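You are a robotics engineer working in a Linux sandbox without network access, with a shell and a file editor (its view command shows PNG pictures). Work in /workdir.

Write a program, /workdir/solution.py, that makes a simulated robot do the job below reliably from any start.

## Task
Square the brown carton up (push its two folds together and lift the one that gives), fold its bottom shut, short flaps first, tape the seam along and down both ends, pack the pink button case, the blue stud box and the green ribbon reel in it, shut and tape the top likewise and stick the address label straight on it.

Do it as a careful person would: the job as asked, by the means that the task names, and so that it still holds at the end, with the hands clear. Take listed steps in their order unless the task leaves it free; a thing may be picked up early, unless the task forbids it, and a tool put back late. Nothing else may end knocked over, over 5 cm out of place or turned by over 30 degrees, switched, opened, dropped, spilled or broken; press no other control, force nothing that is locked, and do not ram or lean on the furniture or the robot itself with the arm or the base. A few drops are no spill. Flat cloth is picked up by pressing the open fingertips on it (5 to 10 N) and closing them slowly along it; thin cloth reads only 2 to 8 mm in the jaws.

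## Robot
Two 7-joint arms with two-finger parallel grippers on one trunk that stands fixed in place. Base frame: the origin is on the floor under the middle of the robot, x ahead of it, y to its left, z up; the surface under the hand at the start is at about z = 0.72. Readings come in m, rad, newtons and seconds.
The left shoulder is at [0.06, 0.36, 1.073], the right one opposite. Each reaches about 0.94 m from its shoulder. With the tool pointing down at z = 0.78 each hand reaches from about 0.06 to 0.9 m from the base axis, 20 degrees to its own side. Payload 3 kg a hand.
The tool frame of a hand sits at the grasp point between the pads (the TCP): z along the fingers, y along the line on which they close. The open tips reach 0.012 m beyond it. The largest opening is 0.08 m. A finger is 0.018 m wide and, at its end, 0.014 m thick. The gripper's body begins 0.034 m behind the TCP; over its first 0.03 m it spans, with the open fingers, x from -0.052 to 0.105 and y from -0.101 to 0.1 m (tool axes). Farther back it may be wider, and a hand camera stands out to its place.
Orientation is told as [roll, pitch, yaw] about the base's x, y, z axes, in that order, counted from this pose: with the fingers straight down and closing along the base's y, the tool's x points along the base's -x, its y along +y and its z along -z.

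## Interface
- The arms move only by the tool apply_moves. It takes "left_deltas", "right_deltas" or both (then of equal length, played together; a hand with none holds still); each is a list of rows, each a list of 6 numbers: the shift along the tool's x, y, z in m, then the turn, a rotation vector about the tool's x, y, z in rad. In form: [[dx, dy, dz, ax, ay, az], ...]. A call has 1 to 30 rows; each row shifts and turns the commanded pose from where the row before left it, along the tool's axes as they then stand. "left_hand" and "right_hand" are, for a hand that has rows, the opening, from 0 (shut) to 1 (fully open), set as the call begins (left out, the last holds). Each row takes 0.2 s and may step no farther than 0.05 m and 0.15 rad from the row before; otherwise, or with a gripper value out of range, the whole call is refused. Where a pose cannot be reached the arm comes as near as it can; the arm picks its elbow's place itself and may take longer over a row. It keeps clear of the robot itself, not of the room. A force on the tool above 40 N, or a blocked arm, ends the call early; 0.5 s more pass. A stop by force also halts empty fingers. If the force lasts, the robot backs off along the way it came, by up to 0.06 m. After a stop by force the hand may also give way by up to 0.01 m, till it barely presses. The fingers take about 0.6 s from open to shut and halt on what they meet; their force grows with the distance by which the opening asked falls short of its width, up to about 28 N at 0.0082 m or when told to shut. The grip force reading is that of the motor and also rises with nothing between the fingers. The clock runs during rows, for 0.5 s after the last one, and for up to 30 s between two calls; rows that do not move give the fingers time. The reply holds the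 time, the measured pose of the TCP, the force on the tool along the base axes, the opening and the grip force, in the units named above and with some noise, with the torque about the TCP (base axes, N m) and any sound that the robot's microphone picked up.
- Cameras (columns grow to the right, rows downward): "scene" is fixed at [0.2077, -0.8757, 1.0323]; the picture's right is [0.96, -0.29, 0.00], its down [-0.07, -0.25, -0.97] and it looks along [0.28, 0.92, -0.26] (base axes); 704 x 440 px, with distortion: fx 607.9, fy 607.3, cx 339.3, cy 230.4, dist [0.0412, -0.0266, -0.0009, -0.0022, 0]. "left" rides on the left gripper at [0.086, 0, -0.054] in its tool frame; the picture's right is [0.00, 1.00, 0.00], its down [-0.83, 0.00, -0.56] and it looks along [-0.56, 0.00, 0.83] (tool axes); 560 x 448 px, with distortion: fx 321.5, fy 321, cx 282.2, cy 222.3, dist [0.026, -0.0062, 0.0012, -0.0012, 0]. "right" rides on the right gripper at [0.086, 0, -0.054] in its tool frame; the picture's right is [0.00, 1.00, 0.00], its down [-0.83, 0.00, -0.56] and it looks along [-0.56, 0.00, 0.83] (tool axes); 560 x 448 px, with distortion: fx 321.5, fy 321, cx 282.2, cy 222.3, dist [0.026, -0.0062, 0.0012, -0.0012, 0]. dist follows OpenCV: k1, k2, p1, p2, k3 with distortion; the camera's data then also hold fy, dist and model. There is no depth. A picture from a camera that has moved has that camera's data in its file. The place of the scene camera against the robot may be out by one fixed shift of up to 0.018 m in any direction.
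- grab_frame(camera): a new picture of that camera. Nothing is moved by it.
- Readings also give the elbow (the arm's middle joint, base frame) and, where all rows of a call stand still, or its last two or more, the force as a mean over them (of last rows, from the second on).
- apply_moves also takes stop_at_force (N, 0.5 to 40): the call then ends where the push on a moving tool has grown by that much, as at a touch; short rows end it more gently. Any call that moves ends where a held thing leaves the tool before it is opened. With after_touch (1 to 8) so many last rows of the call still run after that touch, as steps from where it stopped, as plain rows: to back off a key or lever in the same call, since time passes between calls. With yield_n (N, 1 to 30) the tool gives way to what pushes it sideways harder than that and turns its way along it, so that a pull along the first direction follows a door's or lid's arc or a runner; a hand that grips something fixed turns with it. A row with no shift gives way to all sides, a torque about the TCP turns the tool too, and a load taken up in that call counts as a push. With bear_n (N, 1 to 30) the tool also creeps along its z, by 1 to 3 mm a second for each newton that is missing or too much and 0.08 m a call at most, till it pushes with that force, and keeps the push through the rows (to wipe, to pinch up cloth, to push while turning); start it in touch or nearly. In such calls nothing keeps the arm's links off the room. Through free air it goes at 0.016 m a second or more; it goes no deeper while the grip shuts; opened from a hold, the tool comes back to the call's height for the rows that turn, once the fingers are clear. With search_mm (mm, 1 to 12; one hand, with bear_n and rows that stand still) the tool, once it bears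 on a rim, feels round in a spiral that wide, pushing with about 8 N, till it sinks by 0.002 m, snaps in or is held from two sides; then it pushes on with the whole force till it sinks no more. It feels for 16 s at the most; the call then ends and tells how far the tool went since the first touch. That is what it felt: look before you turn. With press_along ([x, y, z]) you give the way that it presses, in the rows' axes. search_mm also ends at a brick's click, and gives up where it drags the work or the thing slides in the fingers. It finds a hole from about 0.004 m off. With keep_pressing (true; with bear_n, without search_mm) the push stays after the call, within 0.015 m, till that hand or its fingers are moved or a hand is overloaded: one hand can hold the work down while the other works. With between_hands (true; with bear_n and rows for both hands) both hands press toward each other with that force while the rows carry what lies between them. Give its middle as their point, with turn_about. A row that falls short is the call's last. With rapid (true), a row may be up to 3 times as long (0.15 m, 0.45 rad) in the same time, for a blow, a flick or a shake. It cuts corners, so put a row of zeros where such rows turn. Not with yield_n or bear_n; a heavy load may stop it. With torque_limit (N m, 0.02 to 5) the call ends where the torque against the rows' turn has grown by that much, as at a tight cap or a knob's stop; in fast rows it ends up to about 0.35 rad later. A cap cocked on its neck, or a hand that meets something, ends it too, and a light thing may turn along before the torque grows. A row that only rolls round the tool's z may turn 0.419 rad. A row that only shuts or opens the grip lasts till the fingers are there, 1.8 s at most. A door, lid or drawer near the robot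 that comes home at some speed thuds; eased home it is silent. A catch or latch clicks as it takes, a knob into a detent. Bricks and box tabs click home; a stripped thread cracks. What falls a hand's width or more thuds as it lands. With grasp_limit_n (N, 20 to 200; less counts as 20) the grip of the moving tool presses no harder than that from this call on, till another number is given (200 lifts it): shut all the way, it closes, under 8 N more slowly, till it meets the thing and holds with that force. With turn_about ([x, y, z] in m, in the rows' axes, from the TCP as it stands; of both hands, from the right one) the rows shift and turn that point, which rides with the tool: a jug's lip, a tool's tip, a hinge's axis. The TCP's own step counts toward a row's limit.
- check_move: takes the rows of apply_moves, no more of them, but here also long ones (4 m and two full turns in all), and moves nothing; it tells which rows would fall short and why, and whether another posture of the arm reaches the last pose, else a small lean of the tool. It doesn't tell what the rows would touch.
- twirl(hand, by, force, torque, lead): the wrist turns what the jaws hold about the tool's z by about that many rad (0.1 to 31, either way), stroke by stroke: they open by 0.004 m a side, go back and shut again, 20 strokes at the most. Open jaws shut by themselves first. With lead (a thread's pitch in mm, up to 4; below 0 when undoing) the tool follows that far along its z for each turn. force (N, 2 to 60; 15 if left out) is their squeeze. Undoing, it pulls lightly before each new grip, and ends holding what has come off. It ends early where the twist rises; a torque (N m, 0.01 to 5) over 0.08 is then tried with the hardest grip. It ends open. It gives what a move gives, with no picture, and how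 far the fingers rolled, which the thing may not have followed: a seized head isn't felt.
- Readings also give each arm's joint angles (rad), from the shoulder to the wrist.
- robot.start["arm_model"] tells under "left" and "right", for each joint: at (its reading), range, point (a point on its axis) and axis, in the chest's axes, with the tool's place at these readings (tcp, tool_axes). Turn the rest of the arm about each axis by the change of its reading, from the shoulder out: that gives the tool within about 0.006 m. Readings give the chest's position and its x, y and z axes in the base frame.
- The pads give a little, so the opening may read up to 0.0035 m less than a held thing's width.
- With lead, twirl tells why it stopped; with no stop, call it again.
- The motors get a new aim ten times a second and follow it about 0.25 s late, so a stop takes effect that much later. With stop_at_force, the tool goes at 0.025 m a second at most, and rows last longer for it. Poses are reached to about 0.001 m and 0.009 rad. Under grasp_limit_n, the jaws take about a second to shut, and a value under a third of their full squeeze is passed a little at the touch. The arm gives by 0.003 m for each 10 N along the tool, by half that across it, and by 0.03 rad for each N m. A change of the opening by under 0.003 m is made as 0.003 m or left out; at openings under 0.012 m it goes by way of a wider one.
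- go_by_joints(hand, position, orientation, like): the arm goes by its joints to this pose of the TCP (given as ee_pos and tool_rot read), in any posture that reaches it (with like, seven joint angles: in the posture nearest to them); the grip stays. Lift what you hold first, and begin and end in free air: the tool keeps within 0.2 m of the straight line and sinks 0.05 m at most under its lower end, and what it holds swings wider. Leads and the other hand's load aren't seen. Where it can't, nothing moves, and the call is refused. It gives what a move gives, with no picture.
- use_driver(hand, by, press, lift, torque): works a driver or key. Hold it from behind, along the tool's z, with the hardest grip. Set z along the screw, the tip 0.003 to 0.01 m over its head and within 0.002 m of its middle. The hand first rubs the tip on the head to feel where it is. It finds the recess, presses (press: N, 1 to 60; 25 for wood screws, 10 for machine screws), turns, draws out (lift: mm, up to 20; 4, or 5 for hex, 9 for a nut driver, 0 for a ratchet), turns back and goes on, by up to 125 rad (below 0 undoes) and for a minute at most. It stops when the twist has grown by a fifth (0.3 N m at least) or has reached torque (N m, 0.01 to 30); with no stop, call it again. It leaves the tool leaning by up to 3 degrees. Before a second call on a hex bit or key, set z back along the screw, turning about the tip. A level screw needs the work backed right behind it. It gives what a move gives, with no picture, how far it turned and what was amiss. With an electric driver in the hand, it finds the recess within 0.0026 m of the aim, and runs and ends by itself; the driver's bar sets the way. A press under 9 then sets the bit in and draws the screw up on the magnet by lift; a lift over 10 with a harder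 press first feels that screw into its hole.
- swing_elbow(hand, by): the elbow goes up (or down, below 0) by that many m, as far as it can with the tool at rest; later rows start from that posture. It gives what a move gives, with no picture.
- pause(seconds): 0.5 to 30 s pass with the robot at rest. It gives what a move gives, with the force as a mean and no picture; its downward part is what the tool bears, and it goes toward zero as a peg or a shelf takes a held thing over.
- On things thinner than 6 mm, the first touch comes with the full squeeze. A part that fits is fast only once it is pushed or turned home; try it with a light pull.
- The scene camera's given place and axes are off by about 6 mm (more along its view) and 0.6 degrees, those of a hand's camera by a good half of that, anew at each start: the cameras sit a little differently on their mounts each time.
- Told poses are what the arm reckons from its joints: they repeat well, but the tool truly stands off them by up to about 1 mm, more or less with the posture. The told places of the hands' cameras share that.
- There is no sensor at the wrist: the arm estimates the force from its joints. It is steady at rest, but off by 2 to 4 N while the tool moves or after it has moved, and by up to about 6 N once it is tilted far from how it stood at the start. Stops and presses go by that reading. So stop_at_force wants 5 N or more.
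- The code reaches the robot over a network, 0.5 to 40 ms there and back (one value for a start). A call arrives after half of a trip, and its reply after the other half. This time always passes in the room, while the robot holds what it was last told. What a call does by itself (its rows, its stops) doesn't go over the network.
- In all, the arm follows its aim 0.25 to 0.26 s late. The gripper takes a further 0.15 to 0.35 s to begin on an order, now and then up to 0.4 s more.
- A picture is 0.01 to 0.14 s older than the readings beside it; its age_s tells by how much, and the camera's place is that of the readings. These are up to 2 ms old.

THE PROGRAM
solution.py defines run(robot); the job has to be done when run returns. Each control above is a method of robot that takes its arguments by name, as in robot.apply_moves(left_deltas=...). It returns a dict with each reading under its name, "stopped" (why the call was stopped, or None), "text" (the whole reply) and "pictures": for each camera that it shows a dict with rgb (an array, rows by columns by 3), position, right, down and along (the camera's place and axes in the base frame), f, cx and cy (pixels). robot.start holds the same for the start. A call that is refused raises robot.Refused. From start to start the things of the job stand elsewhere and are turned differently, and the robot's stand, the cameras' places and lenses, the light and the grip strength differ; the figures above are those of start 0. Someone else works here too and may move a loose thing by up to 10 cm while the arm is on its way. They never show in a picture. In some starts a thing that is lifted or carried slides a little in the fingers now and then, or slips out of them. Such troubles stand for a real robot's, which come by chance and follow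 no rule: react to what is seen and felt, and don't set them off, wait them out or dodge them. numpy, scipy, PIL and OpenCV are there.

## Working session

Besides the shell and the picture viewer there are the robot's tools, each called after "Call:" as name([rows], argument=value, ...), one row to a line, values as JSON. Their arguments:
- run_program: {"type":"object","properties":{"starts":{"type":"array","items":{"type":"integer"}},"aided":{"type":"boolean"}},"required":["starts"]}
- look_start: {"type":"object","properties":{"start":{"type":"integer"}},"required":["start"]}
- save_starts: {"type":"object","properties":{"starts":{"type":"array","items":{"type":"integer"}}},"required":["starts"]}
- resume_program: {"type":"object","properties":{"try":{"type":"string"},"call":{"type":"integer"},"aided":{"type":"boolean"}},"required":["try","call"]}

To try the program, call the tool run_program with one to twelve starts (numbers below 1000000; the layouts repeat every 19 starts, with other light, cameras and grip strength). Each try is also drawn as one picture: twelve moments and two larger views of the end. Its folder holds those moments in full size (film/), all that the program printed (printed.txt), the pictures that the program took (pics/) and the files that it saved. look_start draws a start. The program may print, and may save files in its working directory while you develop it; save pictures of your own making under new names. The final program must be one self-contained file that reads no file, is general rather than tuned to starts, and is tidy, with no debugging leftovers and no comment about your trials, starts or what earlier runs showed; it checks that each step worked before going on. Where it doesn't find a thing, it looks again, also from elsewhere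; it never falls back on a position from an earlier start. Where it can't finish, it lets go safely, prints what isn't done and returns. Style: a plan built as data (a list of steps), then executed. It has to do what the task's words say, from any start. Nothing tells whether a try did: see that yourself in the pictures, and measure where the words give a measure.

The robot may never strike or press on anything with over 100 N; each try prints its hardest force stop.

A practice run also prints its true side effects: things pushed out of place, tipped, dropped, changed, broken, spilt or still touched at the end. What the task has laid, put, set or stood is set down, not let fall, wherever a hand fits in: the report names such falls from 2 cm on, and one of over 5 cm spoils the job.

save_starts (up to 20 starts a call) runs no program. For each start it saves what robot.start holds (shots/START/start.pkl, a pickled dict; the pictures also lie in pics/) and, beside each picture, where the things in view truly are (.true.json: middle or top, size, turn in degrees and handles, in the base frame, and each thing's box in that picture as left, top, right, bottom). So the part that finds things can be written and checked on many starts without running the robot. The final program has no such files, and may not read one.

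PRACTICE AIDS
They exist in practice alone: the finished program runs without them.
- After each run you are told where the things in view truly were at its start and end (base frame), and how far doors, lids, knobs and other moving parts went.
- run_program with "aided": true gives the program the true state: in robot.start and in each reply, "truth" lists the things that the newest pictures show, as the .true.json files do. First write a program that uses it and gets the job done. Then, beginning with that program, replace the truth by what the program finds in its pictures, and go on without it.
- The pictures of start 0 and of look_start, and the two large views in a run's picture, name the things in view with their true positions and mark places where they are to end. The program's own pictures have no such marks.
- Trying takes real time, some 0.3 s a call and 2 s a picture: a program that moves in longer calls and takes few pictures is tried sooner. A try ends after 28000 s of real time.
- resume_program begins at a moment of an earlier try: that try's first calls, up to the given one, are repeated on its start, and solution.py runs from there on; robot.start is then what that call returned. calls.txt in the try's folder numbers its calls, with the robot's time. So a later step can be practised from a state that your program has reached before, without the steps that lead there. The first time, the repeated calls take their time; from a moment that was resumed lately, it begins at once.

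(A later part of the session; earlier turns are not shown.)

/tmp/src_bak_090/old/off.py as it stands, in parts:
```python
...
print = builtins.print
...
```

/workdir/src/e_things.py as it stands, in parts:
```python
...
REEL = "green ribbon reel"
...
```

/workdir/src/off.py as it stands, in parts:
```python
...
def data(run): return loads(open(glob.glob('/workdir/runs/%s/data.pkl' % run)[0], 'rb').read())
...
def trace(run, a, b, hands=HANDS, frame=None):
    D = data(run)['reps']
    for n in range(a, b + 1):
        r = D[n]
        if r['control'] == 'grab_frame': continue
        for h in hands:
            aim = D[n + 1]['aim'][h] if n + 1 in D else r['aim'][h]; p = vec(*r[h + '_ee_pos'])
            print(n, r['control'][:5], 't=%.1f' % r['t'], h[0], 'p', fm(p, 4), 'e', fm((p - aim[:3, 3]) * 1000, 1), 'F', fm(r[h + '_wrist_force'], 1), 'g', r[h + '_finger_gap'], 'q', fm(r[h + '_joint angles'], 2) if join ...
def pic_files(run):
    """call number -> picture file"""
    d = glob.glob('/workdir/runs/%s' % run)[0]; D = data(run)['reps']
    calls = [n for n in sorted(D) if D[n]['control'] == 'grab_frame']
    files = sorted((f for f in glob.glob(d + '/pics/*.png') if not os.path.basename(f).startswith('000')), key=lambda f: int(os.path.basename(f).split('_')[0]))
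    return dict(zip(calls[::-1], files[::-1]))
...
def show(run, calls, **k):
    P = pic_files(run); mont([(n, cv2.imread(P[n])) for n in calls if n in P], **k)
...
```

Call:
run_program(starts=[27,28,29,31,32,33,34,37])

```text
start 27: the program ran to its end; ended at 1297 s after 667 calls; force stops 0; side effects: none; picture: runs/102_start27/film.png
truly, at the start (base frame, m): brown carton middle [0.363, -0.041, 0.722], turned -88.0 degrees; pink button case middle [0.306, 0.15, 0.735], turned 86.0 degrees; brown carton inside top [0.321, -0.042, 0.793], turned -88.0 degrees; blue stud box middle [0.434, 0.137, 0.736], turned -11.0 degrees; green ribbon reel middle [0.577, -0.101, 0.734], turned -7.0 degrees; address label middle [0.553, 0.198, 0.795], turned -106.0 degrees; brown carton back top flap middle [0.452, -0.177, 0.731], turned to 0.0 degrees (shut 90.0, open 0.0); label feeder middle [0.578, 0.191, 0.757], turned -106.0 degrees; brown carton back wall middle [0.368, -0.181, 0.731], turned to 178.0 degrees (shut 90.0, open 0.0); leaflet middle [0.743, -0.11, 0.853], turned -90.0 degrees; red tape gun middle [0.467, -0.401, 0.749], turned 3.0 degrees; brown carton front top flap middle [0.447, -0.038, 0.722], turned to 0.0 degrees (shut 90.0, open 0.0); brown carton left top flap middle [0.441, -0.003, 0.728], turned to 0.0 degrees (shut 90.0, open 0.0); brown carton back bottom flap middle [0.285, -0.184, 0.731], turned to 0.0 degrees (shut 90.0, open 0.0); brown carton left wall middle [0.362, -0.006, 0.728], turned to 2.0 degrees (shut 90.0, open 0.0); brown carton front bottom flap middle [0.279, -0.044, 0.722], turned to 0.0 degrees (shut 90.0, open 0.0)
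truly, at the end (base frame, m): brown carton middle [0.477, -0.129, 0.77], turned -112.0 degrees; address label middle [0.387, -0.094, 0.82], turned 159.0 degrees; red tape gun middle [0.467, -0.402, 0.749], turned 2.0 degrees; blue thread cone middle [0.502, -0.56, 0.774], turned -90.0 degrees; red thread cone middle [0.582, -0.518, 0.774], turned -90.0 degrees; brown carton right top flap middle [0.383, -0.17, 0.814], turned to 90.0 degrees (shut 90.0, open 0.0); rubber pad middle [0.412, -0.522, 0.724], turned -90.0 degrees; brown carton right wall middle [0.37, -0.203, 0.77], turned to 89.1 degrees (shut 90.0, open 0.0); yellow thread cone middle [0.582, -0.603, 0.774], turned -90.0 degrees
truly, parts that move: brown carton back top flap turns from 90 (shut) to 0 (open) degrees: 0 at the start, -103.2 to 90.3 on the way, 90.3 at the end; brown carton back wall turns from 90 (shut) to 0 (open) degrees: 178 at the start, 45 to 178 on the way, 90.9 at the end; brown carton front top flap turns from 90 (shut) to 0 (open) degrees: 0 at the start, -101.5 to 90.3 on the way, 90.3 at the end; brown carton left top flap turns from 90 (shut) to 0 (open) degrees: 0 at the start, 0 to 142 on the way, 90 at the end; brown carton back bottom flap turns from 90 (shut) to 0 (open) degrees: 0 at the start, 0 to 90.7 on the way, 90 at the end; brown carton left wall turns from 90 (shut) to 0 (open) degrees: 2 at the start, 2 to 135 on the way, 89.1 at the end; brown carton front bottom flap turns from 90 (shut) to 0 (open) degrees: 0 at the start, 0 to 90.6 on the way, 90 at the end; brown carton left bottom flap turns from 90 (shut) to 0 (open) degrees: 0 at the start, 0 to 161.2 on the way, 89.7 at the end
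Could not put the tape gun back: stopped in row 3 (right hand): the held thing left the tool; the commanded pose is now the measured one
The carton is packed, taped and labelled.

start 28: the program ran to its end; ended at 1221 s after 630 calls; force stops 0; side effects: none; picture: runs/102_start28/film.png
truly, at the start (base frame, m): pink button case middle [0.441, 0.038, 0.735], turned 51.0 degrees; brown carton inside top [0.448, -0.163, 0.793], turned -63.0 degrees; blue stud box middle [0.583, 0.06, 0.736], turned 79.0 degrees; green ribbon reel middle [0.469, 0.142, 0.734], turned -72.0 degrees; address label middle [0.703, 0.105, 0.795], turned -90.0 degrees; brown carton back wall middle [0.549, -0.269, 0.731], turned to 178.0 degrees (shut 90.0, open 0.0); brown carton back bottom flap middle [0.474, -0.307, 0.731], turned to 0.0 degrees (shut 90.0, open 0.0); brown carton back top flap middle [0.624, -0.231, 0.731], turned to 0.0 degrees (shut 90.0, open 0.0); label feeder middle [0.729, 0.104, 0.757], turned -90.0 degrees; brown carton front bottom flap middle [0.411, -0.182, 0.722], turned to 0.0 degrees (shut 90.0, open 0.0); red tape gun middle [0.535, -0.49, 0.749], turned 9.0 degrees; brown carton left wall middle [0.47, -0.113, 0.728], turned to 2.0 degrees (shut 90.0, open 0.0); brown carton front top flap middle [0.561, -0.106, 0.722], turned to 0.0 degrees (shut 90.0, open 0.0); brown carton left bottom flap middle [0.399, -0.149, 0.728], turned to 0.0 degrees (shut 90.0, open 0.0); brown carton left top flap middle [0.541, -0.077, 0.728], turned to 0.0 degrees (shut 90.0, open 0.0); leaflet middle [0.828, -0.256, 0.853], turned -94.0 degrees
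truly, at the end (base frame, m): brown carton middle [0.548, -0.225, 0.77], turned -123.0 degrees; address label middle [0.468, -0.17, 0.82], turned 148.0 degrees; brown carton right top flap middle [0.448, -0.246, 0.814], turned to 89.9 degrees (shut 90.0, open 0.0); brown carton right wall middle [0.429, -0.276, 0.77], turned to 89.2 degrees (shut 90.0, open 0.0); brown carton front top flap middle [0.518, -0.206, 0.818], turned to 90.3 degrees (shut 90.0, open 0.0); brown carton back top flap middle [0.456, -0.168, 0.818], turned to 90.2 degrees (shut 90.0, open 0.0); red tape gun middle [0.536, -0.49, 0.749], turned 9.0 degrees
truly, parts that move: brown carton back wall turns from 90 (shut) to 0 (open) degrees: 178 at the start, 46.2 to 178 on the way, 90.8 at the end; brown carton back bottom flap turns from 90 (shut) to 0 (open) degrees: 0 at the start, 0 to 90.7 on the way, 90 at the end; brown carton back top flap turns from 90 (shut) to 0 (open) degrees: 0 at the start, -102.6 to 90.3 on the way, 90.2 at the end; brown carton front bottom flap turns from 90 (shut) to 0 (open) degrees: 0 at the start, 0 to 90.7 on the way, 90 at the end; brown carton left wall turns from 90 (shut) to 0 (open) degrees: 2 at the start, 2 to 133.8 on the way, 89.2 at the end; brown carton front top flap turns from 90 (shut) to 0 (open) degrees: 0 at the start, -101.5 to 90.3 on the way, 90.3 at the end; brown carton left bottom flap turns from 90 (shut) to 0 (open) degrees: 0 at the start, 0 to 160.6 on the way, 89.7 at the end; brown carton left top flap turns from 90 (shut) to 0 (open) degrees: 0 at the start, 0 to 142 on the way, 89.9 at the end
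The carton is packed, taped and labelled.

start 29: the program ran to its end; ended at 1230 s after 655 calls; force stops 0; side effects: none; picture: runs/102_start29/film.png
truly, at the start (base frame, m): pink button case middle [0.397, 0.026, 0.735], turned 123.0 degrees; brown carton inside top [0.378, -0.193, 0.793], turned -89.0 degrees; blue stud box middle [0.521, 0.008, 0.736], turned 87.0 degrees; green ribbon reel middle [0.607, -0.193, 0.734], turned -64.0 degrees; address label middle [0.632, -0.01, 0.795], turned -94.0 degrees; brown carton back wall middle [0.423, -0.332, 0.731], turned to 178.0 degrees (shut 90.0, open 0.0); brown carton back bottom flap middle [0.339, -0.333, 0.731], turned to 0.0 degrees (shut 90.0, open 0.0); brown carton back top flap middle [0.506, -0.33, 0.731], turned to 0.0 degrees (shut 90.0, open 0.0); label feeder middle [0.658, -0.011, 0.757], turned -94.0 degrees; brown carton front bottom flap middle [0.336, -0.194, 0.722], turned to 0.0 degrees (shut 90.0, open 0.0); brown carton left wall middle [0.419, -0.157, 0.728], turned to 2.0 degrees (shut 90.0, open 0.0); brown carton left bottom flap middle [0.339, -0.158, 0.728], turned to 0.0 degrees (shut 90.0, open 0.0); brown carton front top flap middle [0.504, -0.19, 0.722], turned to 0.0 degrees (shut 90.0, open 0.0); brown carton left top flap middle [0.499, -0.155, 0.728], turned to 0.0 degrees (shut 90.0, open 0.0); red tape gun middle [0.5, -0.569, 0.749], turned 6.0 degrees; leaflet middle [0.793, -0.31, 0.853], turned -90.0 degrees
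truly, at the end (base frame, m): brown carton middle [0.492, -0.289, 0.77], turned -119.0 degrees; pink button case middle [0.455, -0.207, 0.743], turned -118.0 degrees; brown carton inside top [0.429, -0.254, 0.728], turned -119.0 degrees; blue stud box middle [0.526, 0.013, 0.736], turned 97.0 degrees; green ribbon reel middle [0.607, -0.193, 0.734], turned -64.0 degrees; address label middle [0.632, -0.01, 0.795], turned -94.0 degrees; brown carton right top flap middle [0.377, -0.349, 0.85], turned to -0.0 degrees (shut 90.0, open 0.0); brown carton front top flap middle [0.519, -0.304, 0.836], turned to -58.8 degrees (shut 90.0, open 0.0); brown carton right wall middle [0.376, -0.349, 0.77], turned to 88.3 degrees (shut 90.0, open 0.0); brown carton back top flap middle [0.338, -0.208, 0.837], turned to -58.2 degrees (shut 90.0, open 0.0); brown carton left top flap middle [0.48, -0.162, 0.85], turned to 0.4 degrees (shut 90.0, open 0.0); red tape gun middle [0.502, -0.568, 0.749], turned 7.0 degrees; brown carton right bottom flap middle [0.393, -0.318, 0.728], turned to 93.8 degrees (shut 90.0, open 0.0); brown carton back wall middle [0.364, -0.223, 0.77], turned to 91.7 degrees (shut 90.0, open 0.0)
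truly, parts that move: brown carton back wall turns from 90 (shut) to 0 (open) degrees: 178 at the start, 46.9 to 178 on the way, 91.7 at the end; brown carton back bottom flap turns from 90 (shut) to 0 (open) degrees: 0 at the start, 0 to 90.7 on the way, 90.3 at the end; brown carton back top flap turns from 90 (shut) to 0 (open) degrees: 0 at the start, -102 to 1.9 on the way, -58.2 at the end; brown carton front bottom flap turns from 90 (shut) to 0 (open) degrees: 0 at the start, 0 to 90.7 on the way, 90.4 at the end; brown carton left wall turns from 90 (shut) to 0 (open) degrees: 2 at the start, 2 to 133.1 on the way, 88.3 at the end; brown carton left bottom flap turns from 90 (shut) to 0 (open) degrees: 0 at the start, 0 to 160.8 on the way, 90.2 at the end; brown carton front top flap turns from 90 (shut) to 0 (open) degrees: 0 at the start, -103 to 3.3 on the way, -58.8 at the end; brown carton left top flap turns from 90 (shut) to 0 (open) degrees: 0 at the start, 0 to 0.4 on the way, 0.4 at the end
Could not pack the blue stud box: there is no room for the hands
Could not pack the blue stud box: there is no room for the hands
Could not pack the blue stud box: there is no room for the hands
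Could not pack the blue stud box: there is no room for the hands
Not done: pack the blue stud box; pack the green ribbon reel; fold the short top flaps in; fold the long top flaps down; take the tape gun; tape the top; put the tape gun back; check the top tape; peel the label off; lay the label on the carton; press the label down

start 31: the program ran to its end; ended at 1382 s after 737 calls; force stops 0; side effects: none; picture: runs/102_start31/film.png
truly, at the start (base frame, m): brown carton middle [0.501, -0.203, 0.722], turned -77.0 degrees; pink button case middle [0.421, 0.045, 0.735], turned 63.0 degrees; brown carton inside top [0.46, -0.212, 0.793], turned -77.0 degrees; blue stud box middle [0.571, 0.022, 0.736], turned 23.0 degrees; green ribbon reel middle [0.675, -0.128, 0.734], turned -11.0 degrees; address label middle [0.696, 0.031, 0.795], turned -89.0 degrees; brown carton back bottom flap middle [0.45, -0.358, 0.731], turned to 0.0 degrees (shut 90.0, open 0.0); brown carton back wall middle [0.532, -0.339, 0.731], turned to 178.0 degrees (shut 90.0, open 0.0); brown carton front bottom flap middle [0.419, -0.221, 0.722], turned to 0.0 degrees (shut 90.0, open 0.0); brown carton left bottom flap middle [0.415, -0.186, 0.728], turned to 0.0 degrees (shut 90.0, open 0.0); brown carton left wall middle [0.493, -0.169, 0.728], turned to 2.0 degrees (shut 90.0, open 0.0); brown carton back top flap middle [0.614, -0.321, 0.731], turned to 0.0 degrees (shut 90.0, open 0.0); brown carton front top flap middle [0.583, -0.184, 0.722], turned to 0.0 degrees (shut 90.0, open 0.0); brown carton left top flap middle [0.571, -0.151, 0.728], turned to 0.0 degrees (shut 90.0, open 0.0); label feeder middle [0.722, 0.031, 0.757], turned -89.0 degrees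; red tape gun middle [0.539, -0.528, 0.749], turned 5.0 degrees
truly, at the end (base frame, m): brown carton middle [0.553, -0.235, 0.77], turned -122.0 degrees; address label middle [0.472, -0.183, 0.82], turned 148.0 degrees; brown carton right top flap middle [0.454, -0.258, 0.814], turned to 89.9 degrees (shut 90.0, open 0.0); brown carton right wall middle [0.435, -0.289, 0.77], turned to 88.9 degrees (shut 90.0, open 0.0); brown carton front top flap middle [0.523, -0.216, 0.818], turned to 90.3 degrees (shut 90.0, open 0.0); brown carton back top flap middle [0.46, -0.18, 0.818], turned to 90.2 degrees (shut 90.0, open 0.0); red tape gun middle [0.538, -0.528, 0.749], turned 5.0 degrees
truly, parts that move: brown carton back bottom flap turns from 90 (shut) to 0 (open) degrees: 0 at the start, 0 to 90.5 on the way, 90 at the end; brown carton back wall turns from 90 (shut) to 0 (open) degrees: 178 at the start, 46.8 to 178 on the way, 91.1 at the end; brown carton front bottom flap turns from 90 (shut) to 0 (open) degrees: 0 at the start, 0 to 90.5 on the way, 90 at the end; brown carton left bottom flap turns from 90 (shut) to 0 (open) degrees: 0 at the start, 0 to 160.8 on the way, 89.7 at the end; brown carton left wall turns from 90 (shut) to 0 (open) degrees: 2 at the start, 2 to 133.2 on the way, 88.9 at the end; brown carton back top flap turns from 90 (shut) to 0 (open) degrees: 0 at the start, -102.7 to 90.3 on the way, 90.2 at the end; brown carton front top flap turns from 90 (shut) to 0 (open) degrees: 0 at the start, -101.6 to 90.3 on the way, 90.3 at the end; brown carton left top flap turns from 90 (shut) to 0 (open) degrees: 0 at the start, 0 to 142 on the way, 89.9 at the end
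Could not pack the pink button case: stopped in row 4 (left hand): the held thing left the tool; the commanded pose is now the measured one
Could not pack the blue stud box: there is no room for the hands
Could not take the tape gun: stopped in row 4 (right hand): the held thing left the tool; the commanded pose is now the measured one
The carton is packed, taped and labelled.

start 32: the program ran to its end; ended at 1221 s after 628 calls; force stops 0; side effects: none; picture: runs/102_start32/film.png
truly, at the start (base frame, m): brown carton middle [0.543, -0.217, 0.722], turned -67.0 degrees; pink button case middle [0.412, -0.007, 0.735], turned -36.0 degrees; brown carton inside top [0.504, -0.233, 0.793], turned -67.0 degrees; blue stud box middle [0.513, 0.033, 0.736], turned -110.0 degrees; green ribbon reel middle [0.687, -0.119, 0.734], turned -83.0 degrees; address label middle [0.649, 0.064, 0.795], turned -106.0 degrees; label feeder middle [0.674, 0.057, 0.757], turned -106.0 degrees; brown carton back bottom flap middle [0.521, -0.378, 0.731], turned to 0.0 degrees (shut 90.0, open 0.0); brown carton front bottom flap middle [0.466, -0.25, 0.722], turned to 0.0 degrees (shut 90.0, open 0.0); brown carton left bottom flap middle [0.456, -0.216, 0.728], turned to 0.0 degrees (shut 90.0, open 0.0); brown carton back wall middle [0.598, -0.345, 0.731], turned to 178.0 degrees (shut 90.0, open 0.0); brown carton left wall middle [0.529, -0.184, 0.728], turned to 2.0 degrees (shut 90.0, open 0.0); brown carton left top flap middle [0.603, -0.153, 0.728], turned to 0.0 degrees (shut 90.0, open 0.0); brown carton back top flap middle [0.675, -0.313, 0.731], turned to 0.0 degrees (shut 90.0, open 0.0); brown carton front top flap middle [0.62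, -0.184, 0.722], turned to 0.0 degrees (shut 90.0, open 0.0); red tape gun middle [0.569, -0.53, 0.749], turned 9.0 degrees
truly, at the end (base frame, m): brown carton middle [0.551, -0.239, 0.77], turned -120.0 degrees; address label middle [0.469, -0.186, 0.82], turned 150.0 degrees; brown carton right top flap middle [0.453, -0.264, 0.814], turned to 89.9 degrees (shut 90.0, open 0.0); brown carton right wall middle [0.435, -0.295, 0.77], turned to 89.3 degrees (shut 90.0, open 0.0); brown carton front top flap middle [0.521, -0.221, 0.818], turned to 90.2 degrees (shut 90.0, open 0.0); brown carton back top flap middle [0.458, -0.185, 0.818], turned to 90.2 degrees (shut 90.0, open 0.0); red tape gun middle [0.57, -0.531, 0.749], turned 10.0 degrees
truly, parts that move: brown carton back bottom flap turns from 90 (shut) to 0 (open) degrees: 0 at the start, 0 to 90.8 on the way, 90 at the end; brown carton front bottom flap turns from 90 (shut) to 0 (open) degrees: 0 at the start, 0 to 90.7 on the way, 90 at the end; brown carton left bottom flap turns from 90 (shut) to 0 (open) degrees: 0 at the start, 0 to 160 on the way, 89.7 at the end; brown carton back wall turns from 90 (shut) to 0 (open) degrees: 178 at the start, 46.5 to 178 on the way, 90.7 at the end; brown carton left wall turns from 90 (shut) to 0 (open) degrees: 2 at the start, 2 to 133.5 on the way, 89.3 at the end; brown carton left top flap turns from 90 (shut) to 0 (open) degrees: 0 at the start, 0 to 142 on the way, 89.9 at the end; brown carton back top flap turns from 90 (shut) to 0 (open) degrees: 0 at the start, -102.4 to 90.3 on the way, 90.2 at the end; brown carton front top flap turns from 90 (shut) to 0 (open) degrees: 0 at the start, -102.8 to 90.3 on the way, 90.2 at the end
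The carton is packed, taped and labelled.

start 33: the program ran to its end; ended at 1225 s after 613 calls; force stops 0; side effects: none; picture: runs/102_start33/film.png
truly, at the start (base frame, m): brown carton middle [0.427, -0.12, 0.722], turned -90.0 degrees; pink button case middle [0.354, 0.155, 0.735], turned -18.0 degrees; brown carton inside top [0.385, -0.12, 0.793], turned -90.0 degrees; blue stud box middle [0.476, 0.058, 0.736], turned 97.0 degrees; green ribbon reel middle [0.59, -0.143, 0.734], turned -70.0 degrees; address label middle [0.557, 0.095, 0.795], turned -90.0 degrees; brown carton back top flap middle [0.511, -0.26, 0.731], turned to 0.0 degrees (shut 90.0, open 0.0); brown carton back wall middle [0.427, -0.26, 0.731], turned to 178.0 degrees (shut 90.0, open 0.0); brown carton right top flap middle [0.507, -0.295, 0.724], turned to -0.0 degrees (shut 90.0, open 0.0); brown carton right wall middle [0.427, -0.295, 0.724], turned to 2.0 degrees (shut 90.0, open 0.0); label feeder middle [0.583, 0.095, 0.757], turned -90.0 degrees; brown carton front top flap middle [0.511, -0.12, 0.722], turned to 0.0 degrees (shut 90.0, open 0.0); brown carton back bottom flap middle [0.343, -0.26, 0.731], turned to 0.0 degrees (shut 90.0, open 0.0); brown carton left top flap middle [0.507, -0.085, 0.728], turned to 0.0 degrees (shut 90.0, open 0.0); brown carton left wall middle [0.427, -0.085, 0.728], turned to 2.0 degrees (shut 90.0, open 0.0); brown carton right bottom flap middle [0.347, -0.295, 0.724], turned to -0.0 degrees (shut 90.0, open 0.0)
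truly, at the end (base frame, m): brown carton middle [0.472, -0.181, 0.77], turned -112.0 degrees; address label middle [0.382, -0.142, 0.82], turned 158.0 degrees; brown carton right top flap middle [0.378, -0.22, 0.814], turned to 90.0 degrees (shut 90.0, open 0.0); red tape gun middle [0.461, -0.477, 0.749], turned 11.0 degrees; brown carton right wall middle [0.365, -0.253, 0.77], turned to 89.4 degrees (shut 90.0, open 0.0); brown carton front top flap middle [0.439, -0.167, 0.818], turned to 90.3 degrees (shut 90.0, open 0.0); brown carton back top flap middle [0.372, -0.141, 0.818], turned to 90.2 degrees (shut 90.0, open 0.0); blue thread cone middle [0.502, -0.66, 0.774], turned -90.0 degrees
truly, parts that move: brown carton back top flap turns from 90 (shut) to 0 (open) degrees: 0 at the start, -102.6 to 90.3 on the way, 90.2 at the end; brown carton back wall turns from 90 (shut) to 0 (open) degrees: 178 at the start, 45 to 178 on the way, 90.6 at the end; brown carton right top flap turns from 90 (shut) to 0 (open) degrees: -0 at the start, -0 to 139.7 on the way, 90 at the end; brown carton right wall turns from 90 (shut) to 0 (open) degrees: 2 at the start, 2 to 135 on the way, 89.4 at the end; brown carton front top flap turns from 90 (shut) to 0 (open) degrees: 0 at the start, -102.6 to 90.3 on the way, 90.3 at the end; brown carton back bottom flap turns from 90 (shut) to 0 (open) degrees: 0 at the start, 0 to 90.7 on the way, 90 at the end; brown carton left top flap turns from 90 (shut) to 0 (open) degrees: 0 at the start, 0 to 142 on the way, 90 at the end; brown carton left wall turns from 90 (shut) to 0 (open) degrees: 2 at the start, 2 to 135 on the way, 89.4 at the end
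The carton is packed, taped and labelled.

start 34: the program ran to its end; ended at 425 s after 267 calls; force stops 0; side effects: none; picture: runs/102_start34/film.png
truly, at the start (base frame, m): pink button case middle [0.326, -0.024, 0.735], turned -61.0 degrees; brown carton inside top [0.319, -0.235, 0.793], turned -86.0 degrees; blue stud box middle [0.443, -0.007, 0.736], turned 131.0 degrees; green ribbon reel middle [0.574, -0.21, 0.734], turned -80.0 degrees; address label middle [0.546, 0.005, 0.795], turned -92.0 degrees; label feeder middle [0.572, 0.004, 0.757], turned -92.0 degrees; red tape gun middle [0.448, -0.554, 0.749], turned 18.0 degrees; brown carton right top flap middle [0.452, -0.402, 0.724], turned to -0.0 degrees (shut 90.0, open 0.0); brown carton back top flap middle [0.454, -0.366, 0.731], turned to 0.0 degrees (shut 90.0, open 0.0); brown carton back wall middle [0.37, -0.372, 0.731], turned to 178.0 degrees (shut 90.0, open 0.0); red thread cone middle [0.582, -0.718, 0.774], turned -90.0 degrees; blue thread cone middle [0.502, -0.76, 0.774], turned -90.0 degrees; brown carton back bottom flap middle [0.287, -0.377, 0.731], turned to 0.0 degrees (shut 90.0, open 0.0); rubber pad middle [0.412, -0.722, 0.724], turned -90.0 degrees; brown carton left top flap middle [0.439, -0.192, 0.728], turned to 0.0 degrees (shut 90.0, open 0.0); leaflet middle [0.743, -0.31, 0.853], turned -90.0 degrees
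truly, at the end (base frame, m): pink button case middle [0.55, -0.429, 0.735], turned -91.0 degrees; brown carton inside top [0.319, -0.235, 0.793], turned -86.0 degrees; blue stud box middle [0.684, 0.024, 0.736], turned 71.0 degrees; green ribbon reel middle [0.467, 0.045, 0.748], turned -112.0 degrees; address label middle [0.546, 0.005, 0.795], turned -92.0 degrees; red tape gun middle [0.448, -0.554, 0.749], turned 18.0 degrees; brown carton back top flap middle [0.454, -0.366, 0.731], turned to 0.0 degrees (shut 90.0, open 0.0); brown carton back wall middle [0.37, -0.372, 0.731], turned to 178.0 degrees (shut 90.0, open 0.0); brown carton back bottom flap middle [0.287, -0.377, 0.731], turned to 0.0 degrees (shut 90.0, open 0.0)
truly, parts that move: brown carton right top flap turns from 90 (shut) to 0 (open) degrees: -0 at the start, -0 to -0 on the way, -0 at the end; brown carton back top flap turns from 90 (shut) to 0 (open) degrees: 0 at the start, 0 to 0 on the way, 0 at the end; brown carton back wall turns from 90 (shut) to 0 (open) degrees: 178 at the start, 178 to 178 on the way, 178 at the end; brown carton back bottom flap turns from 90 (shut) to 0 (open) degrees: 0 at the start, 0 to 0 on the way, 0 at the end; brown carton left top flap turns from 90 (shut) to 0 (open) degrees: 0 at the start, 0 to 0 on the way, 0 at the end; brown carton front top flap turns from 90 (shut) to 0 (open) degrees: 0 at the start, 0 to 0 on the way, 0 at the end; brown carton left wall turns from 90 (shut) to 0 (open) degrees: 2 at the start, 2 to 2 on the way, 2 at the end; brown carton front bottom flap turns from 90 (shut) to 0 (open) degrees: 0 at the start, 0 to 0 on the way, 0 at the end
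Could not move the goods out of the way: the green ribbon reel is not to be seen
Could not move the goods out of the way: the green ribbon reel is not to be seen
Could not move the goods out of the way: the green ribbon reel is not to be seen
Could not move the goods out of the way: the green ribbon reel is not to be seen
Not done: move the goods out of the way; slide the flat carton to where there is room; square the carton up; stand it bottom up; fold the short bottom flaps in; fold the long bottom flaps down; take the tape gun; tape the bottom; put the tape gun back; check the bottom tape; set the carton straight; lay it on its side; stand it upright; spread the long top flaps; pack the pink button case; pack the blue stud box; pack the green ribbon reel; fold the short top flaps in; fold the long top flaps down; take the tape gun; tape the top; put the tape gun back; check the top tape; peel the label off; lay the label on the carton; press the label down

start 37: the program ran to its end; ended at 1346 s after 675 calls; force stops 0; side effects: none; picture: runs/102_start37/film.png
truly, at the start (base frame, m): pink button case middle [0.363, 0.0, 0.735], turned 105.0 degrees; brown carton inside top [0.341, -0.225, 0.793], turned -56.0 degrees; blue stud box middle [0.45, 0.062, 0.736], turned -97.0 degrees; green ribbon reel middle [0.546, -0.101, 0.734], turned -62.0 degrees; address label middle [0.538, 0.064, 0.795], turned -90.0 degrees; brown carton back wall middle [0.455, -0.316, 0.731], turned to 178.0 degrees (shut 90.0, open 0.0); brown carton right wall middle [0.475, -0.345, 0.724], turned to 2.0 degrees (shut 90.0, open 0.0); brown carton back bottom flap middle [0.386, -0.364, 0.731], turned to 0.0 degrees (shut 90.0, open 0.0); brown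 carton back top flap middle [0.524, -0.269, 0.731], turned to 0.0 degrees (shut 90.0, open 0.0); brown carton right bottom flap middle [0.409, -0.39, 0.724], turned to -0.0 degrees (shut 90.0, open 0.0); label feeder middle [0.564, 0.064, 0.757], turned -90.0 degrees; brown carton right top flap middle [0.541, -0.3, 0.724], turned to -0.0 degrees (shut 90.0, open 0.0); brown carton front bottom flap middle [0.306, -0.248, 0.722], turned to 0.0 degrees (shut 90.0, open 0.0); brown carton left wall middle [0.356, -0.172, 0.728], turned to 2.0 degrees (shut 90.0, open 0.0); brown carton front top flap middle [0.445, -0.153, 0.722], turned to 0.0 degrees (shut 90.0, open 0.0); brown carton left bottom flap middle [0.29, -0.217, 0.728], turned to 0.0 degrees (shut 90.0, open 0.0)
truly, at the end (base frame, m): brown carton middle [0.469, -0.251, 0.77], turned -106.0 degrees; address label middle [0.376, -0.225, 0.82], turned 164.0 degrees; brown carton right top flap middle [0.38, -0.299, 0.814], turned to 90.0 degrees (shut 90.0, open 0.0); brown carton front top flap middle [0.435, -0.241, 0.818], turned to 90.3 degrees (shut 90.0, open 0.0); brown carton right wall middle [0.37, -0.334, 0.77], turned to 89.4 degrees (shut 90.0, open 0.0); brown carton back top flap middle [0.365, -0.222, 0.818], turned to 90.3 degrees (shut 90.0, open 0.0); red tape gun middle [0.451, -0.548, 0.749], turned 5.0 degrees; brown carton left top flap middle [0.42, -0.163, 0.814], turned to 90.0 degrees (shut 90.0, open 0.0); brown carton back wall middle [0.331, -0.212, 0.77], turned to 90.6 degrees (shut 90.0, open 0.0)
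truly, parts that move: brown carton back wall turns from 90 (shut) to 0 (open) degrees: 178 at the start, 45 to 178 on the way, 90.6 at the end; brown carton right wall turns from 90 (shut) to 0 (open) degrees: 2 at the start, 2 to 135 on the way, 89.4 at the end; brown carton back bottom flap turns from 90 (shut) to 0 (open) degrees: 0 at the start, 0 to 90.8 on the way, 90 at the end; brown carton back top flap turns from 90 (shut) to 0 (open) degrees: 0 at the start, -102.8 to 90.3 on the way, 90.3 at the end; brown carton right bottom flap turns from 90 (shut) to 0 (open) degrees: -0 at the start, -0 to 163 on the way, 89.7 at the end; brown carton right top flap turns from 90 (shut) to 0 (open) degrees: -0 at the start, -0 to 139.7 on the way, 90 at the end; brown carton front bottom flap turns from 90 (shut) to 0 (open) degrees: 0 at the start, 0 to 90.7 on the way, 90 at the end; brown carton left wall turns from 90 (shut) to 0 (open) degrees: 2 at the start, 2 to 135 on the way, 89.4 at the end
The carton is packed, taped and labelled.
```

```bash
cd /workdir; cat src/sum.sh; bash src/sum.sh
```

```text
# sum.sh [run] : short logs
cd /workdir/runs; n=${1:-$(ls | tail -1 | cut -c1-3)}
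for d in ${n}_start${2:-*}; do echo "--- $d"; python3 - $d/log.txt <<'P'
import sys,re
head=None
for l in open(sys.argv[1]):
    l=l.rstrip()
    if l.startswith('== ') and not l.startswith('== end'): head=l.split('(')[0].strip()+' '+l.split(') ')[-1][:22]; continue
    if 'leaflet' in l or re.match(r'\s+\(\d+ ',l) or 'gun truth' in l or "['snap']" in l: continue
    m=re.match(r'\s+find \d+ (\w+) s([\d.]+)/\S+ off (\S+) (\S+) ?(\S*)',l)
    if m:
        big=max(abs(float(m[3])),abs(float(m[4])))>(30 if m[1] in('squared','stuck') else 12)
        weak=float(m[2])<0.19 and m[1] in ('flat','carton','squared','lying')
        if weak or (not big and 'ERR' not in l and 'NONE' not in l): continue
    if l.strip().startswith('tape') and min(map(float,l.split()[2:]))>0.9: continue
    if l.strip().startswith('inside') and 'None' not in l: continue
    if l.strip().startswith('places'): l=l.split('clutter')[0]
    if l.strip().startswith('room') and int(l.split()[-1])>=8: continue
    print((head+' |' if head else '   ')+l[:130].replace('   ',' ')); head=None
P
done
--- 102_start27
== 0 @0 t=0 look the table over | places 0.375 -0.019 3 | 0.400 -0.104 -21 | 0.440 -0.104 0 
== 1 @36 t=40 move the goods out of  | confirm 42 pink s0.13/0.03 off -30 41 -2.1
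    find 47 pink s0.18/0.12 off -28 41 -2.5
== 13 @339 t=660 stand it upright | confirm 348 lying s0.28/0.24 off 5 -7 -3.1 91
== 16 @417 t=808 pack the blue stud box | travel 420 left 1 off 0.26
    REFUSED 428 go_by_joints: it found no way there; nothing moved left 1.20 0.12 -0.35 2.39 1.54 0.11 -1.49
== 22 @565 t=1110 put the tape gun back | STOP 572 stopped in row 3 (right hand): the held thing left the tool; the commanded pose is now the measured one
   Could not put the tape gun back: stopped in row 3 (right hand): the held thing left the tool; the commanded pose is now the measur
== 27 @663 t=1288 take the hands away |The carton is packed, taped and labelled.
   == end @666 t=1297 (2016s) cpu 167 {'go_by_joints': 702, 'apply_moves': 783, 'grab_frame': 98, 'pause': 103}
--- 102_start28
== 0 @0 t=0 look the table over | places 0.470 -0.101 3 | 0.482 -0.186 -32 | 0.522 -0.186 0 
== 1 @36 t=40 move the goods out of  | find 52 pink s0.14/0.06 off 13 -12 88.1
    confirm 56 pink s0.27/0.20 off 10 12 90.8
    find 61 pink s0.17/0.10 off 9 14 91.5
    room 65 6
    [68] r p=0.436 0.079 0.758 e=1.6 2.5 9.9 F=0.4 -2.8 8.1 g=0.0612
    [69] r p=0.436 0.081 0.758 e=1.3 3.7 9.9 F=-1.9 -2.5 19.1 g=0.051
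== 8 @200 t=393 tape the bottom | REFUSED 205 go_by_joints: it found no way there; nothing moved right 0.40 -0.31 -0.68 0.59 1.95 2.17 1.03
== 11 @278 t=540 set the carton straigh | confirm 287 carton s0.25/0.13 off -15 0 -0.1 84 85 90 90 89
== 24 @580 t=1124 peel the label off | [593] l p=0.657 0.105 0.818 e=2.3 -0.0 9.4 F=2.0 0.4 19.4 g=0.0012
== 27 @626 t=1214 take the hands away |The carton is packed, taped and labelled.
   == end @629 t=1221 (2019s) cpu 173 {'go_by_joints': 712, 'apply_moves': 766, 'grab_frame': 93, 'pause': 96}
--- 102_start29
== 0 @0 t=0 look the table over | travel 7 left 1 off 0.28
    places 0.420 -0.191 1 | 0.432 -0.250 -29 | 0.472 -0.250 0 
== 11 @343 t=674 set the carton straigh | confirm 352 carton s0.19/0.09 off -15 0 -0.2 85 85 90 90 89
== 13 @399 t=773 stand it upright | confirm 407 lying s0.20/0.20 off 6 -107 6.5 92
== 14 @437 t=840 spread the long top fl | REFUSED 440 go_by_joints: it found no way there; nothing moved left 1.17 0.38 0.05 1.98 -0.54 0.53 1.02
    TEXT 441 ['left hand out of reach, approached as far as the arm can: row 9 (row 9: the arm would meet the other arm; short by 0
== 16 @483 t=930 pack the blue stud box | room 499 0
    room 505 -5
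   Could not pack the blue stud box: there is no room for the hands
    GONE 511 blue stud box
    room 514 1
== 16 @519 t=997 pack the blue stud box | inside 526 None
    room 545 2
    room 551 -5
   Could not pack the blue stud box: there is no room for the hands
    GONE 557 blue stud box
    room 559 2
== 16 @564 t=1074 pack the blue stud box | inside 571 None
    room 590 4
    room 596 -5
   Could not pack the blue stud box: there is no room for the hands
    GONE 602 blue stud box
    room 605 4
== 16 @610 t=1151 pack the blue stud box | inside 617 None
    room 634 4
    room 640 -5
   Could not pack the blue stud box: there is no room for the hands
    GONE 646 blue stud box
    room 648 4
   Not done: pack the blue stud box; pack the green ribbon reel; fold the short top flaps in; fold the long top flaps down; take the 
   == end @654 t=1230 (1864s) cpu 198 {'go_by_joints': 672, 'apply_moves': 625, 'grab_frame': 101, 'pause': 62}
--- 102_start31
== 0 @0 t=0 look the table over | places 0.470 -0.115 3 | 0.482 -0.200 -32 | 0.522 -0.200 0 
== 11 @303 t=581 set the carton straigh | confirm 311 carton s0.24/0.12 off -9 0 0.1 81 84 90 90 87
    find 341 carton s0.21/0.72 off -15 1 3.0 60 84 90 90 87
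== 15 @399 t=757 pack the pink button c | STOP 409 stopped in row 4 (left hand): the held thing left the tool; the commanded pose is now the measured one
   Could not pack the pink button case: stopped in row 4 (left hand): the held thing left the tool; the commanded pose is now the mea
== 15 @409 t=776 pack the pink button c | inside 415 None
== 16 @452 t=848 pack the blue stud box | confirm 458 blue s0.31/0.09 off 38 -43 -1.8
    find 463 blue s0.43/0.16 off 62 -71 -0.4
    room 463 -18
   Could not pack the blue stud box: there is no room for the hands
== 16 @463 t=865 pack the blue stud box | inside 468 None
    room 475 7
    confirm 477 blue s0.13/0.01 off 67 -18 90.2  NONE
    room 486 7
== 17 @523 t=976 pack the green ribbon  | travel 531 right 1 off 0.21
== 20 @575 t=1084 take the tape gun | STOP 589 stopped in row 4 (right hand): the held thing left the tool; the commanded pose is now the measured one
   Could not take the tape gun: stopped in row 4 (right hand): the held thing left the tool; the commanded pose is now the measured o
== 24 @686 t=1284 peel the label off | [700] l p=0.647 0.029 0.819 e=1.0 -0.7 10.2 F=-0.8 4.2 20.0 g=0.0008
== 27 @734 t=1374 take the hands away |The carton is packed, taped and labelled.
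   == end @737 t=1382 (2210s) cpu 192 {'go_by_joints': 803, 'apply_moves': 817, 'grab_frame': 110, 'pause': 110}
--- 102_start32
== 0 @0 t=0 look the table over | places 0.470 -0.115 3 | 0.482 -0.200 -32 | 0.522 -0.200 0 
== 11 @275 t=538 set the carton straigh | confirm 285 carton s0.27/0.16 off -14 0 -0.6 86 84 90 90 89
    find 317 carton s0.31/1.09 off -17 -0 0.7 85 84 90 90 89
== 27 @625 t=1213 take the hands away |The carton is packed, taped and labelled.
   == end @628 t=1221 (1952s) cpu 159 {'go_by_joints': 681, 'apply_moves': 743, 'grab_frame': 93, 'pause': 96}
--- 102_start33
== 0 @0 t=0 look the table over | places 0.375 -0.098 3 | 0.400 -0.183 -16 | 0.440 -0.183 0 
== 18 @437 t=856 fold the short top fla | [449] r p=0.365 -0.313 0.803 e=2.5 3.9 3.6 F=0.8 9.6 27.0 g=0.0801 q=-0.92 0.14 0.84 2.95 -0.71 0.11 0.90
== 26 @589 t=1176 press the label down | find 597 carton s0.25/0.64 off -6 40 -6.3 86 85 89 90 90
    find 597 stuck s0.54/0.56 off -45 -7 -5.8
    find 610 stuck s0.54/0.55 off -45 -7 -5.8
== 27 @610 t=1218 take the hands away |The carton is packed, taped and labelled.
   == end @613 t=1225 (2139s) cpu 256 {'go_by_joints': 737, 'apply_moves': 728, 'grab_frame': 92, 'pause': 98}
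--- 102_start34
== 0 @0 t=0 look the table over | places 0.375 -0.115 3 | 0.400 -0.250 -21 | 0.440 -0.250 0 
== 1 @38 t=43 move the goods out of  | find 93 green s0.19/0.02 off 6 -4  NONE
    find 97 green s0.18/0.03 off 5 -3  NONE
    find 101 green s0.18/0.04 off 5 -4  NONE
    discover green ribbon reel None
   Could not move the goods out of the way: the green ribbon reel is not to be seen
== 1 @126 t=228 move the goods out of  | find 139 green s0.19/0.02 off 6 -4  NONE
    find 143 green s0.18/0.03 off 4 -3  NONE
    find 147 green s0.18/0.04 off 5 -4  NONE
    discover green ribbon reel None
   Could not move the goods out of the way: the green ribbon reel is not to be seen
== 1 @173 t=292 move the goods out of  | find 185 green s0.19/0.02 off 5 -4  NONE
    find 189 green s0.19/0.03 off 4 -3  NONE
    find 193 green s0.19/0.05 off 5 -4  NONE
    discover green ribbon reel None
   Could not move the goods out of the way: the green ribbon reel is not to be seen
== 1 @218 t=357 move the goods out of  | find 232 green s0.20/0.02 off 6 -4  NONE
    find 236 green s0.18/0.03 off 5 -3  NONE
    find 240 green s0.18/0.04 off 5 -4  NONE
    discover green ribbon reel None
   Could not move the goods out of the way: the green ribbon reel is not to be seen
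   Not done: move the goods out of the way; slide the flat carton to where there is room; square the carton up; stand it bottom up; f
   == end @267 t=425 (836s) cpu 149 {'go_by_joints': 283, 'apply_moves': 115, 'grab_frame': 61, 'pause': 9}
--- 102_start37
== 0 @0 t=0 look the table over | places 0.355 -0.115 3 | 0.400 -0.225 -16 | 0.440 -0.225 0 
== 4 @142 t=279 stand it bottom up | GONE 167 pink button case
    find 172 pink s0.21/0.15 off -20 -53 0.7
== 18 @501 t=987 fold the short top fla | [511] r p=0.366 -0.355 0.801 e=2.6 3.5 2.5 F=-0.4 7.9 36.7 g=0.08 q=-1.03 0.13 0.83 2.97 -0.63 0.09 0.69
== 27 @671 t=1337 take the hands away |The carton is packed, taped and labelled.
   == end @675 t=1346 (2051s) cpu 183 {'go_by_joints': 750, 'apply_moves': 767, 'grab_frame': 103, 'pause': 93}
```

```bash
cd /workdir; sed -n 1,22p runs/102_start34/log.txt | cut -c1-260; cat > /tmp/q.py <<'E'
exec(open('/workdir/src/off.py').read())
run='102_start34'; trace(run,72,89,hands=('left',)); P=pic_files(run); print([n for n in P if 60<n<105]); 
D=data(run)
for n,T in D['truths'].items():
    if n<105 and REEL in T: print(n,T[REEL]['centre'],T[REEL]['tilt'])
show(run,[n for n in sorted(P) if 70<n<102],cols=3,scale=0.8)
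E
python3 /tmp/q.py
```

```text
== 0 @0 t=0 (0s) look the table over
   places 0.375 -0.115 3 | 0.400 -0.250 -21 | 0.440 -0.250 0 clutter ['0.42 -0.79 0.02 0.02', '0.54 -0.92 0.07 0.05', '0.50 -0.75 0.02 0.02', '0.58 -0.80 0.02 0.02', '0.58 -0.71 0.02 0.02', '0.36 -0.76 0.02 0.02', '0.42 -0.80 0.03 0.02', '0.42 -0.72 0.02 0.02'
== 1 @38 t=43 (374s) move the goods out of the way
   find 55 pink s0.22/0.18 off -1 -1 0.0   
   find 75 blue s0.38/0.11 off -1 2 -0.4   
   find 93 green s0.19/0.02 off 6 -4  NONE 
   find 97 green s0.18/0.03 off 5 -3  NONE 
   find 101 green s0.18/0.04 off 5 -4  NONE 
   discover green ribbon reel None 
Could not move the goods out of the way: the green ribbon reel is not to be seen
== 1 @126 t=228 (586s) move the goods out of the way
   find 129 pink s0.22/0.17 off 0 0 -0.0   
   find 135 blue s0.39/0.12 off 0 0 -0.1   
   find 139 green s0.19/0.02 off 6 -4  NONE 
   find 143 green s0.18/0.03 off 4 -3  NONE 
   find 147 green s0.18/0.04 off 5 -4  NONE 
   discover green ribbon reel None 
Could not move the goods out of the way: the green ribbon reel is not to be seen
== 1 @173 t=292 (662s) move the goods out of the way
   find 176 pink s0.21/0.17 off -0 -0 -0.1   
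   find 181 blue s0.39/0.12 off -0 0 0.0   
   find 185 green s0.19/0.02 off 5 -4  NONE 
72 go_by t=139.4 l p 0.5822 -0.1010 0.9659 e -0.0 0.1 -0.6 F -0.5 -0.5 -1.4 g 0.0617 q 
73 go_by t=140.9 l p 0.6861 0.0204 0.9182 e -0.1 0.1 0.2 F 1.7 0.8 -0.4 g 0.0617 q 
74 apply t=142.4 l p 0.6861 0.0207 0.9177 e -0.1 0.4 -0.3 F 2.4 0.3 0.1 g 0.0798 q 
76 go_by t=154.7 l p 0.7218 0.0187 1.1903 e -0.5 -0.1 0.3 F 0.4 0.4 -0.2 g 0.0798 q 
77 go_by t=157.3 l p 0.5321 -0.3085 1.0890 e 1.0 0.7 -0.1 F -1.9 0.3 -0.1 g 0.0798 q 
78 go_by t=159.9 l p 0.5699 -0.2090 0.8736 e -0.3 -0.2 0.5 F 0.5 1.0 0.5 g 0.0798 q 
79 apply t=162.0 l p 0.5700 -0.2088 0.7784 e -0.2 -0.0 0.3 F -0.4 0.4 0.8 g 0.0758 q 
81 apply t=163.8 l p 0.5702 -0.2090 0.7437 e 0.0 -0.2 0.6 F -1.3 -0.2 0.6 g 0.0758 q 
82 apply t=165.8 l p 0.5701 -0.2089 0.7433 e -0.1 -0.1 0.2 F -1.0 -0.7 0.5 g 0.055 q 
83 pause t=167.3 l p 0.5701 -0.2088 0.7433 e -0.1 -0.0 0.2 F -0.7 -0.3 0.3 g 0.055 q 
84 apply t=173.6 l p 0.4650 0.0458 0.7572 e -0.2 -0.4 0.1 F 0.2 0.8 0.3 g 0.0548 q 
85 apply t=174.7 l p 0.4650 0.0456 0.7509 e -0.2 -0.6 5.8 F -1.7 2.3 16.1 g 0.0548 q 
86 apply t=176.6 l p 0.4651 0.0460 0.7510 e -0.1 -0.2 5.9 F -1.0 0.9 0.7 g 0.0678 q 
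87 pause t=178.1 l p 0.4651 0.0459 0.7511 e -0.1 -0.3 6.0 F -0.8 0.8 0.5 g 0.0678 q 
88 apply t=180.0 l p 0.4656 0.0453 0.8751 e 0.4 -0.9 -0.0 F 0.2 0.3 0.0 g 0.0678 q 
89 go_by t=181.9 l p 0.5168 0.0741 0.8823 e -0.6 0.2 0.1 F 0.3 -1.6 0.6 g 0.0678 q 
[101, 97, 93, 80, 75, 62]
```

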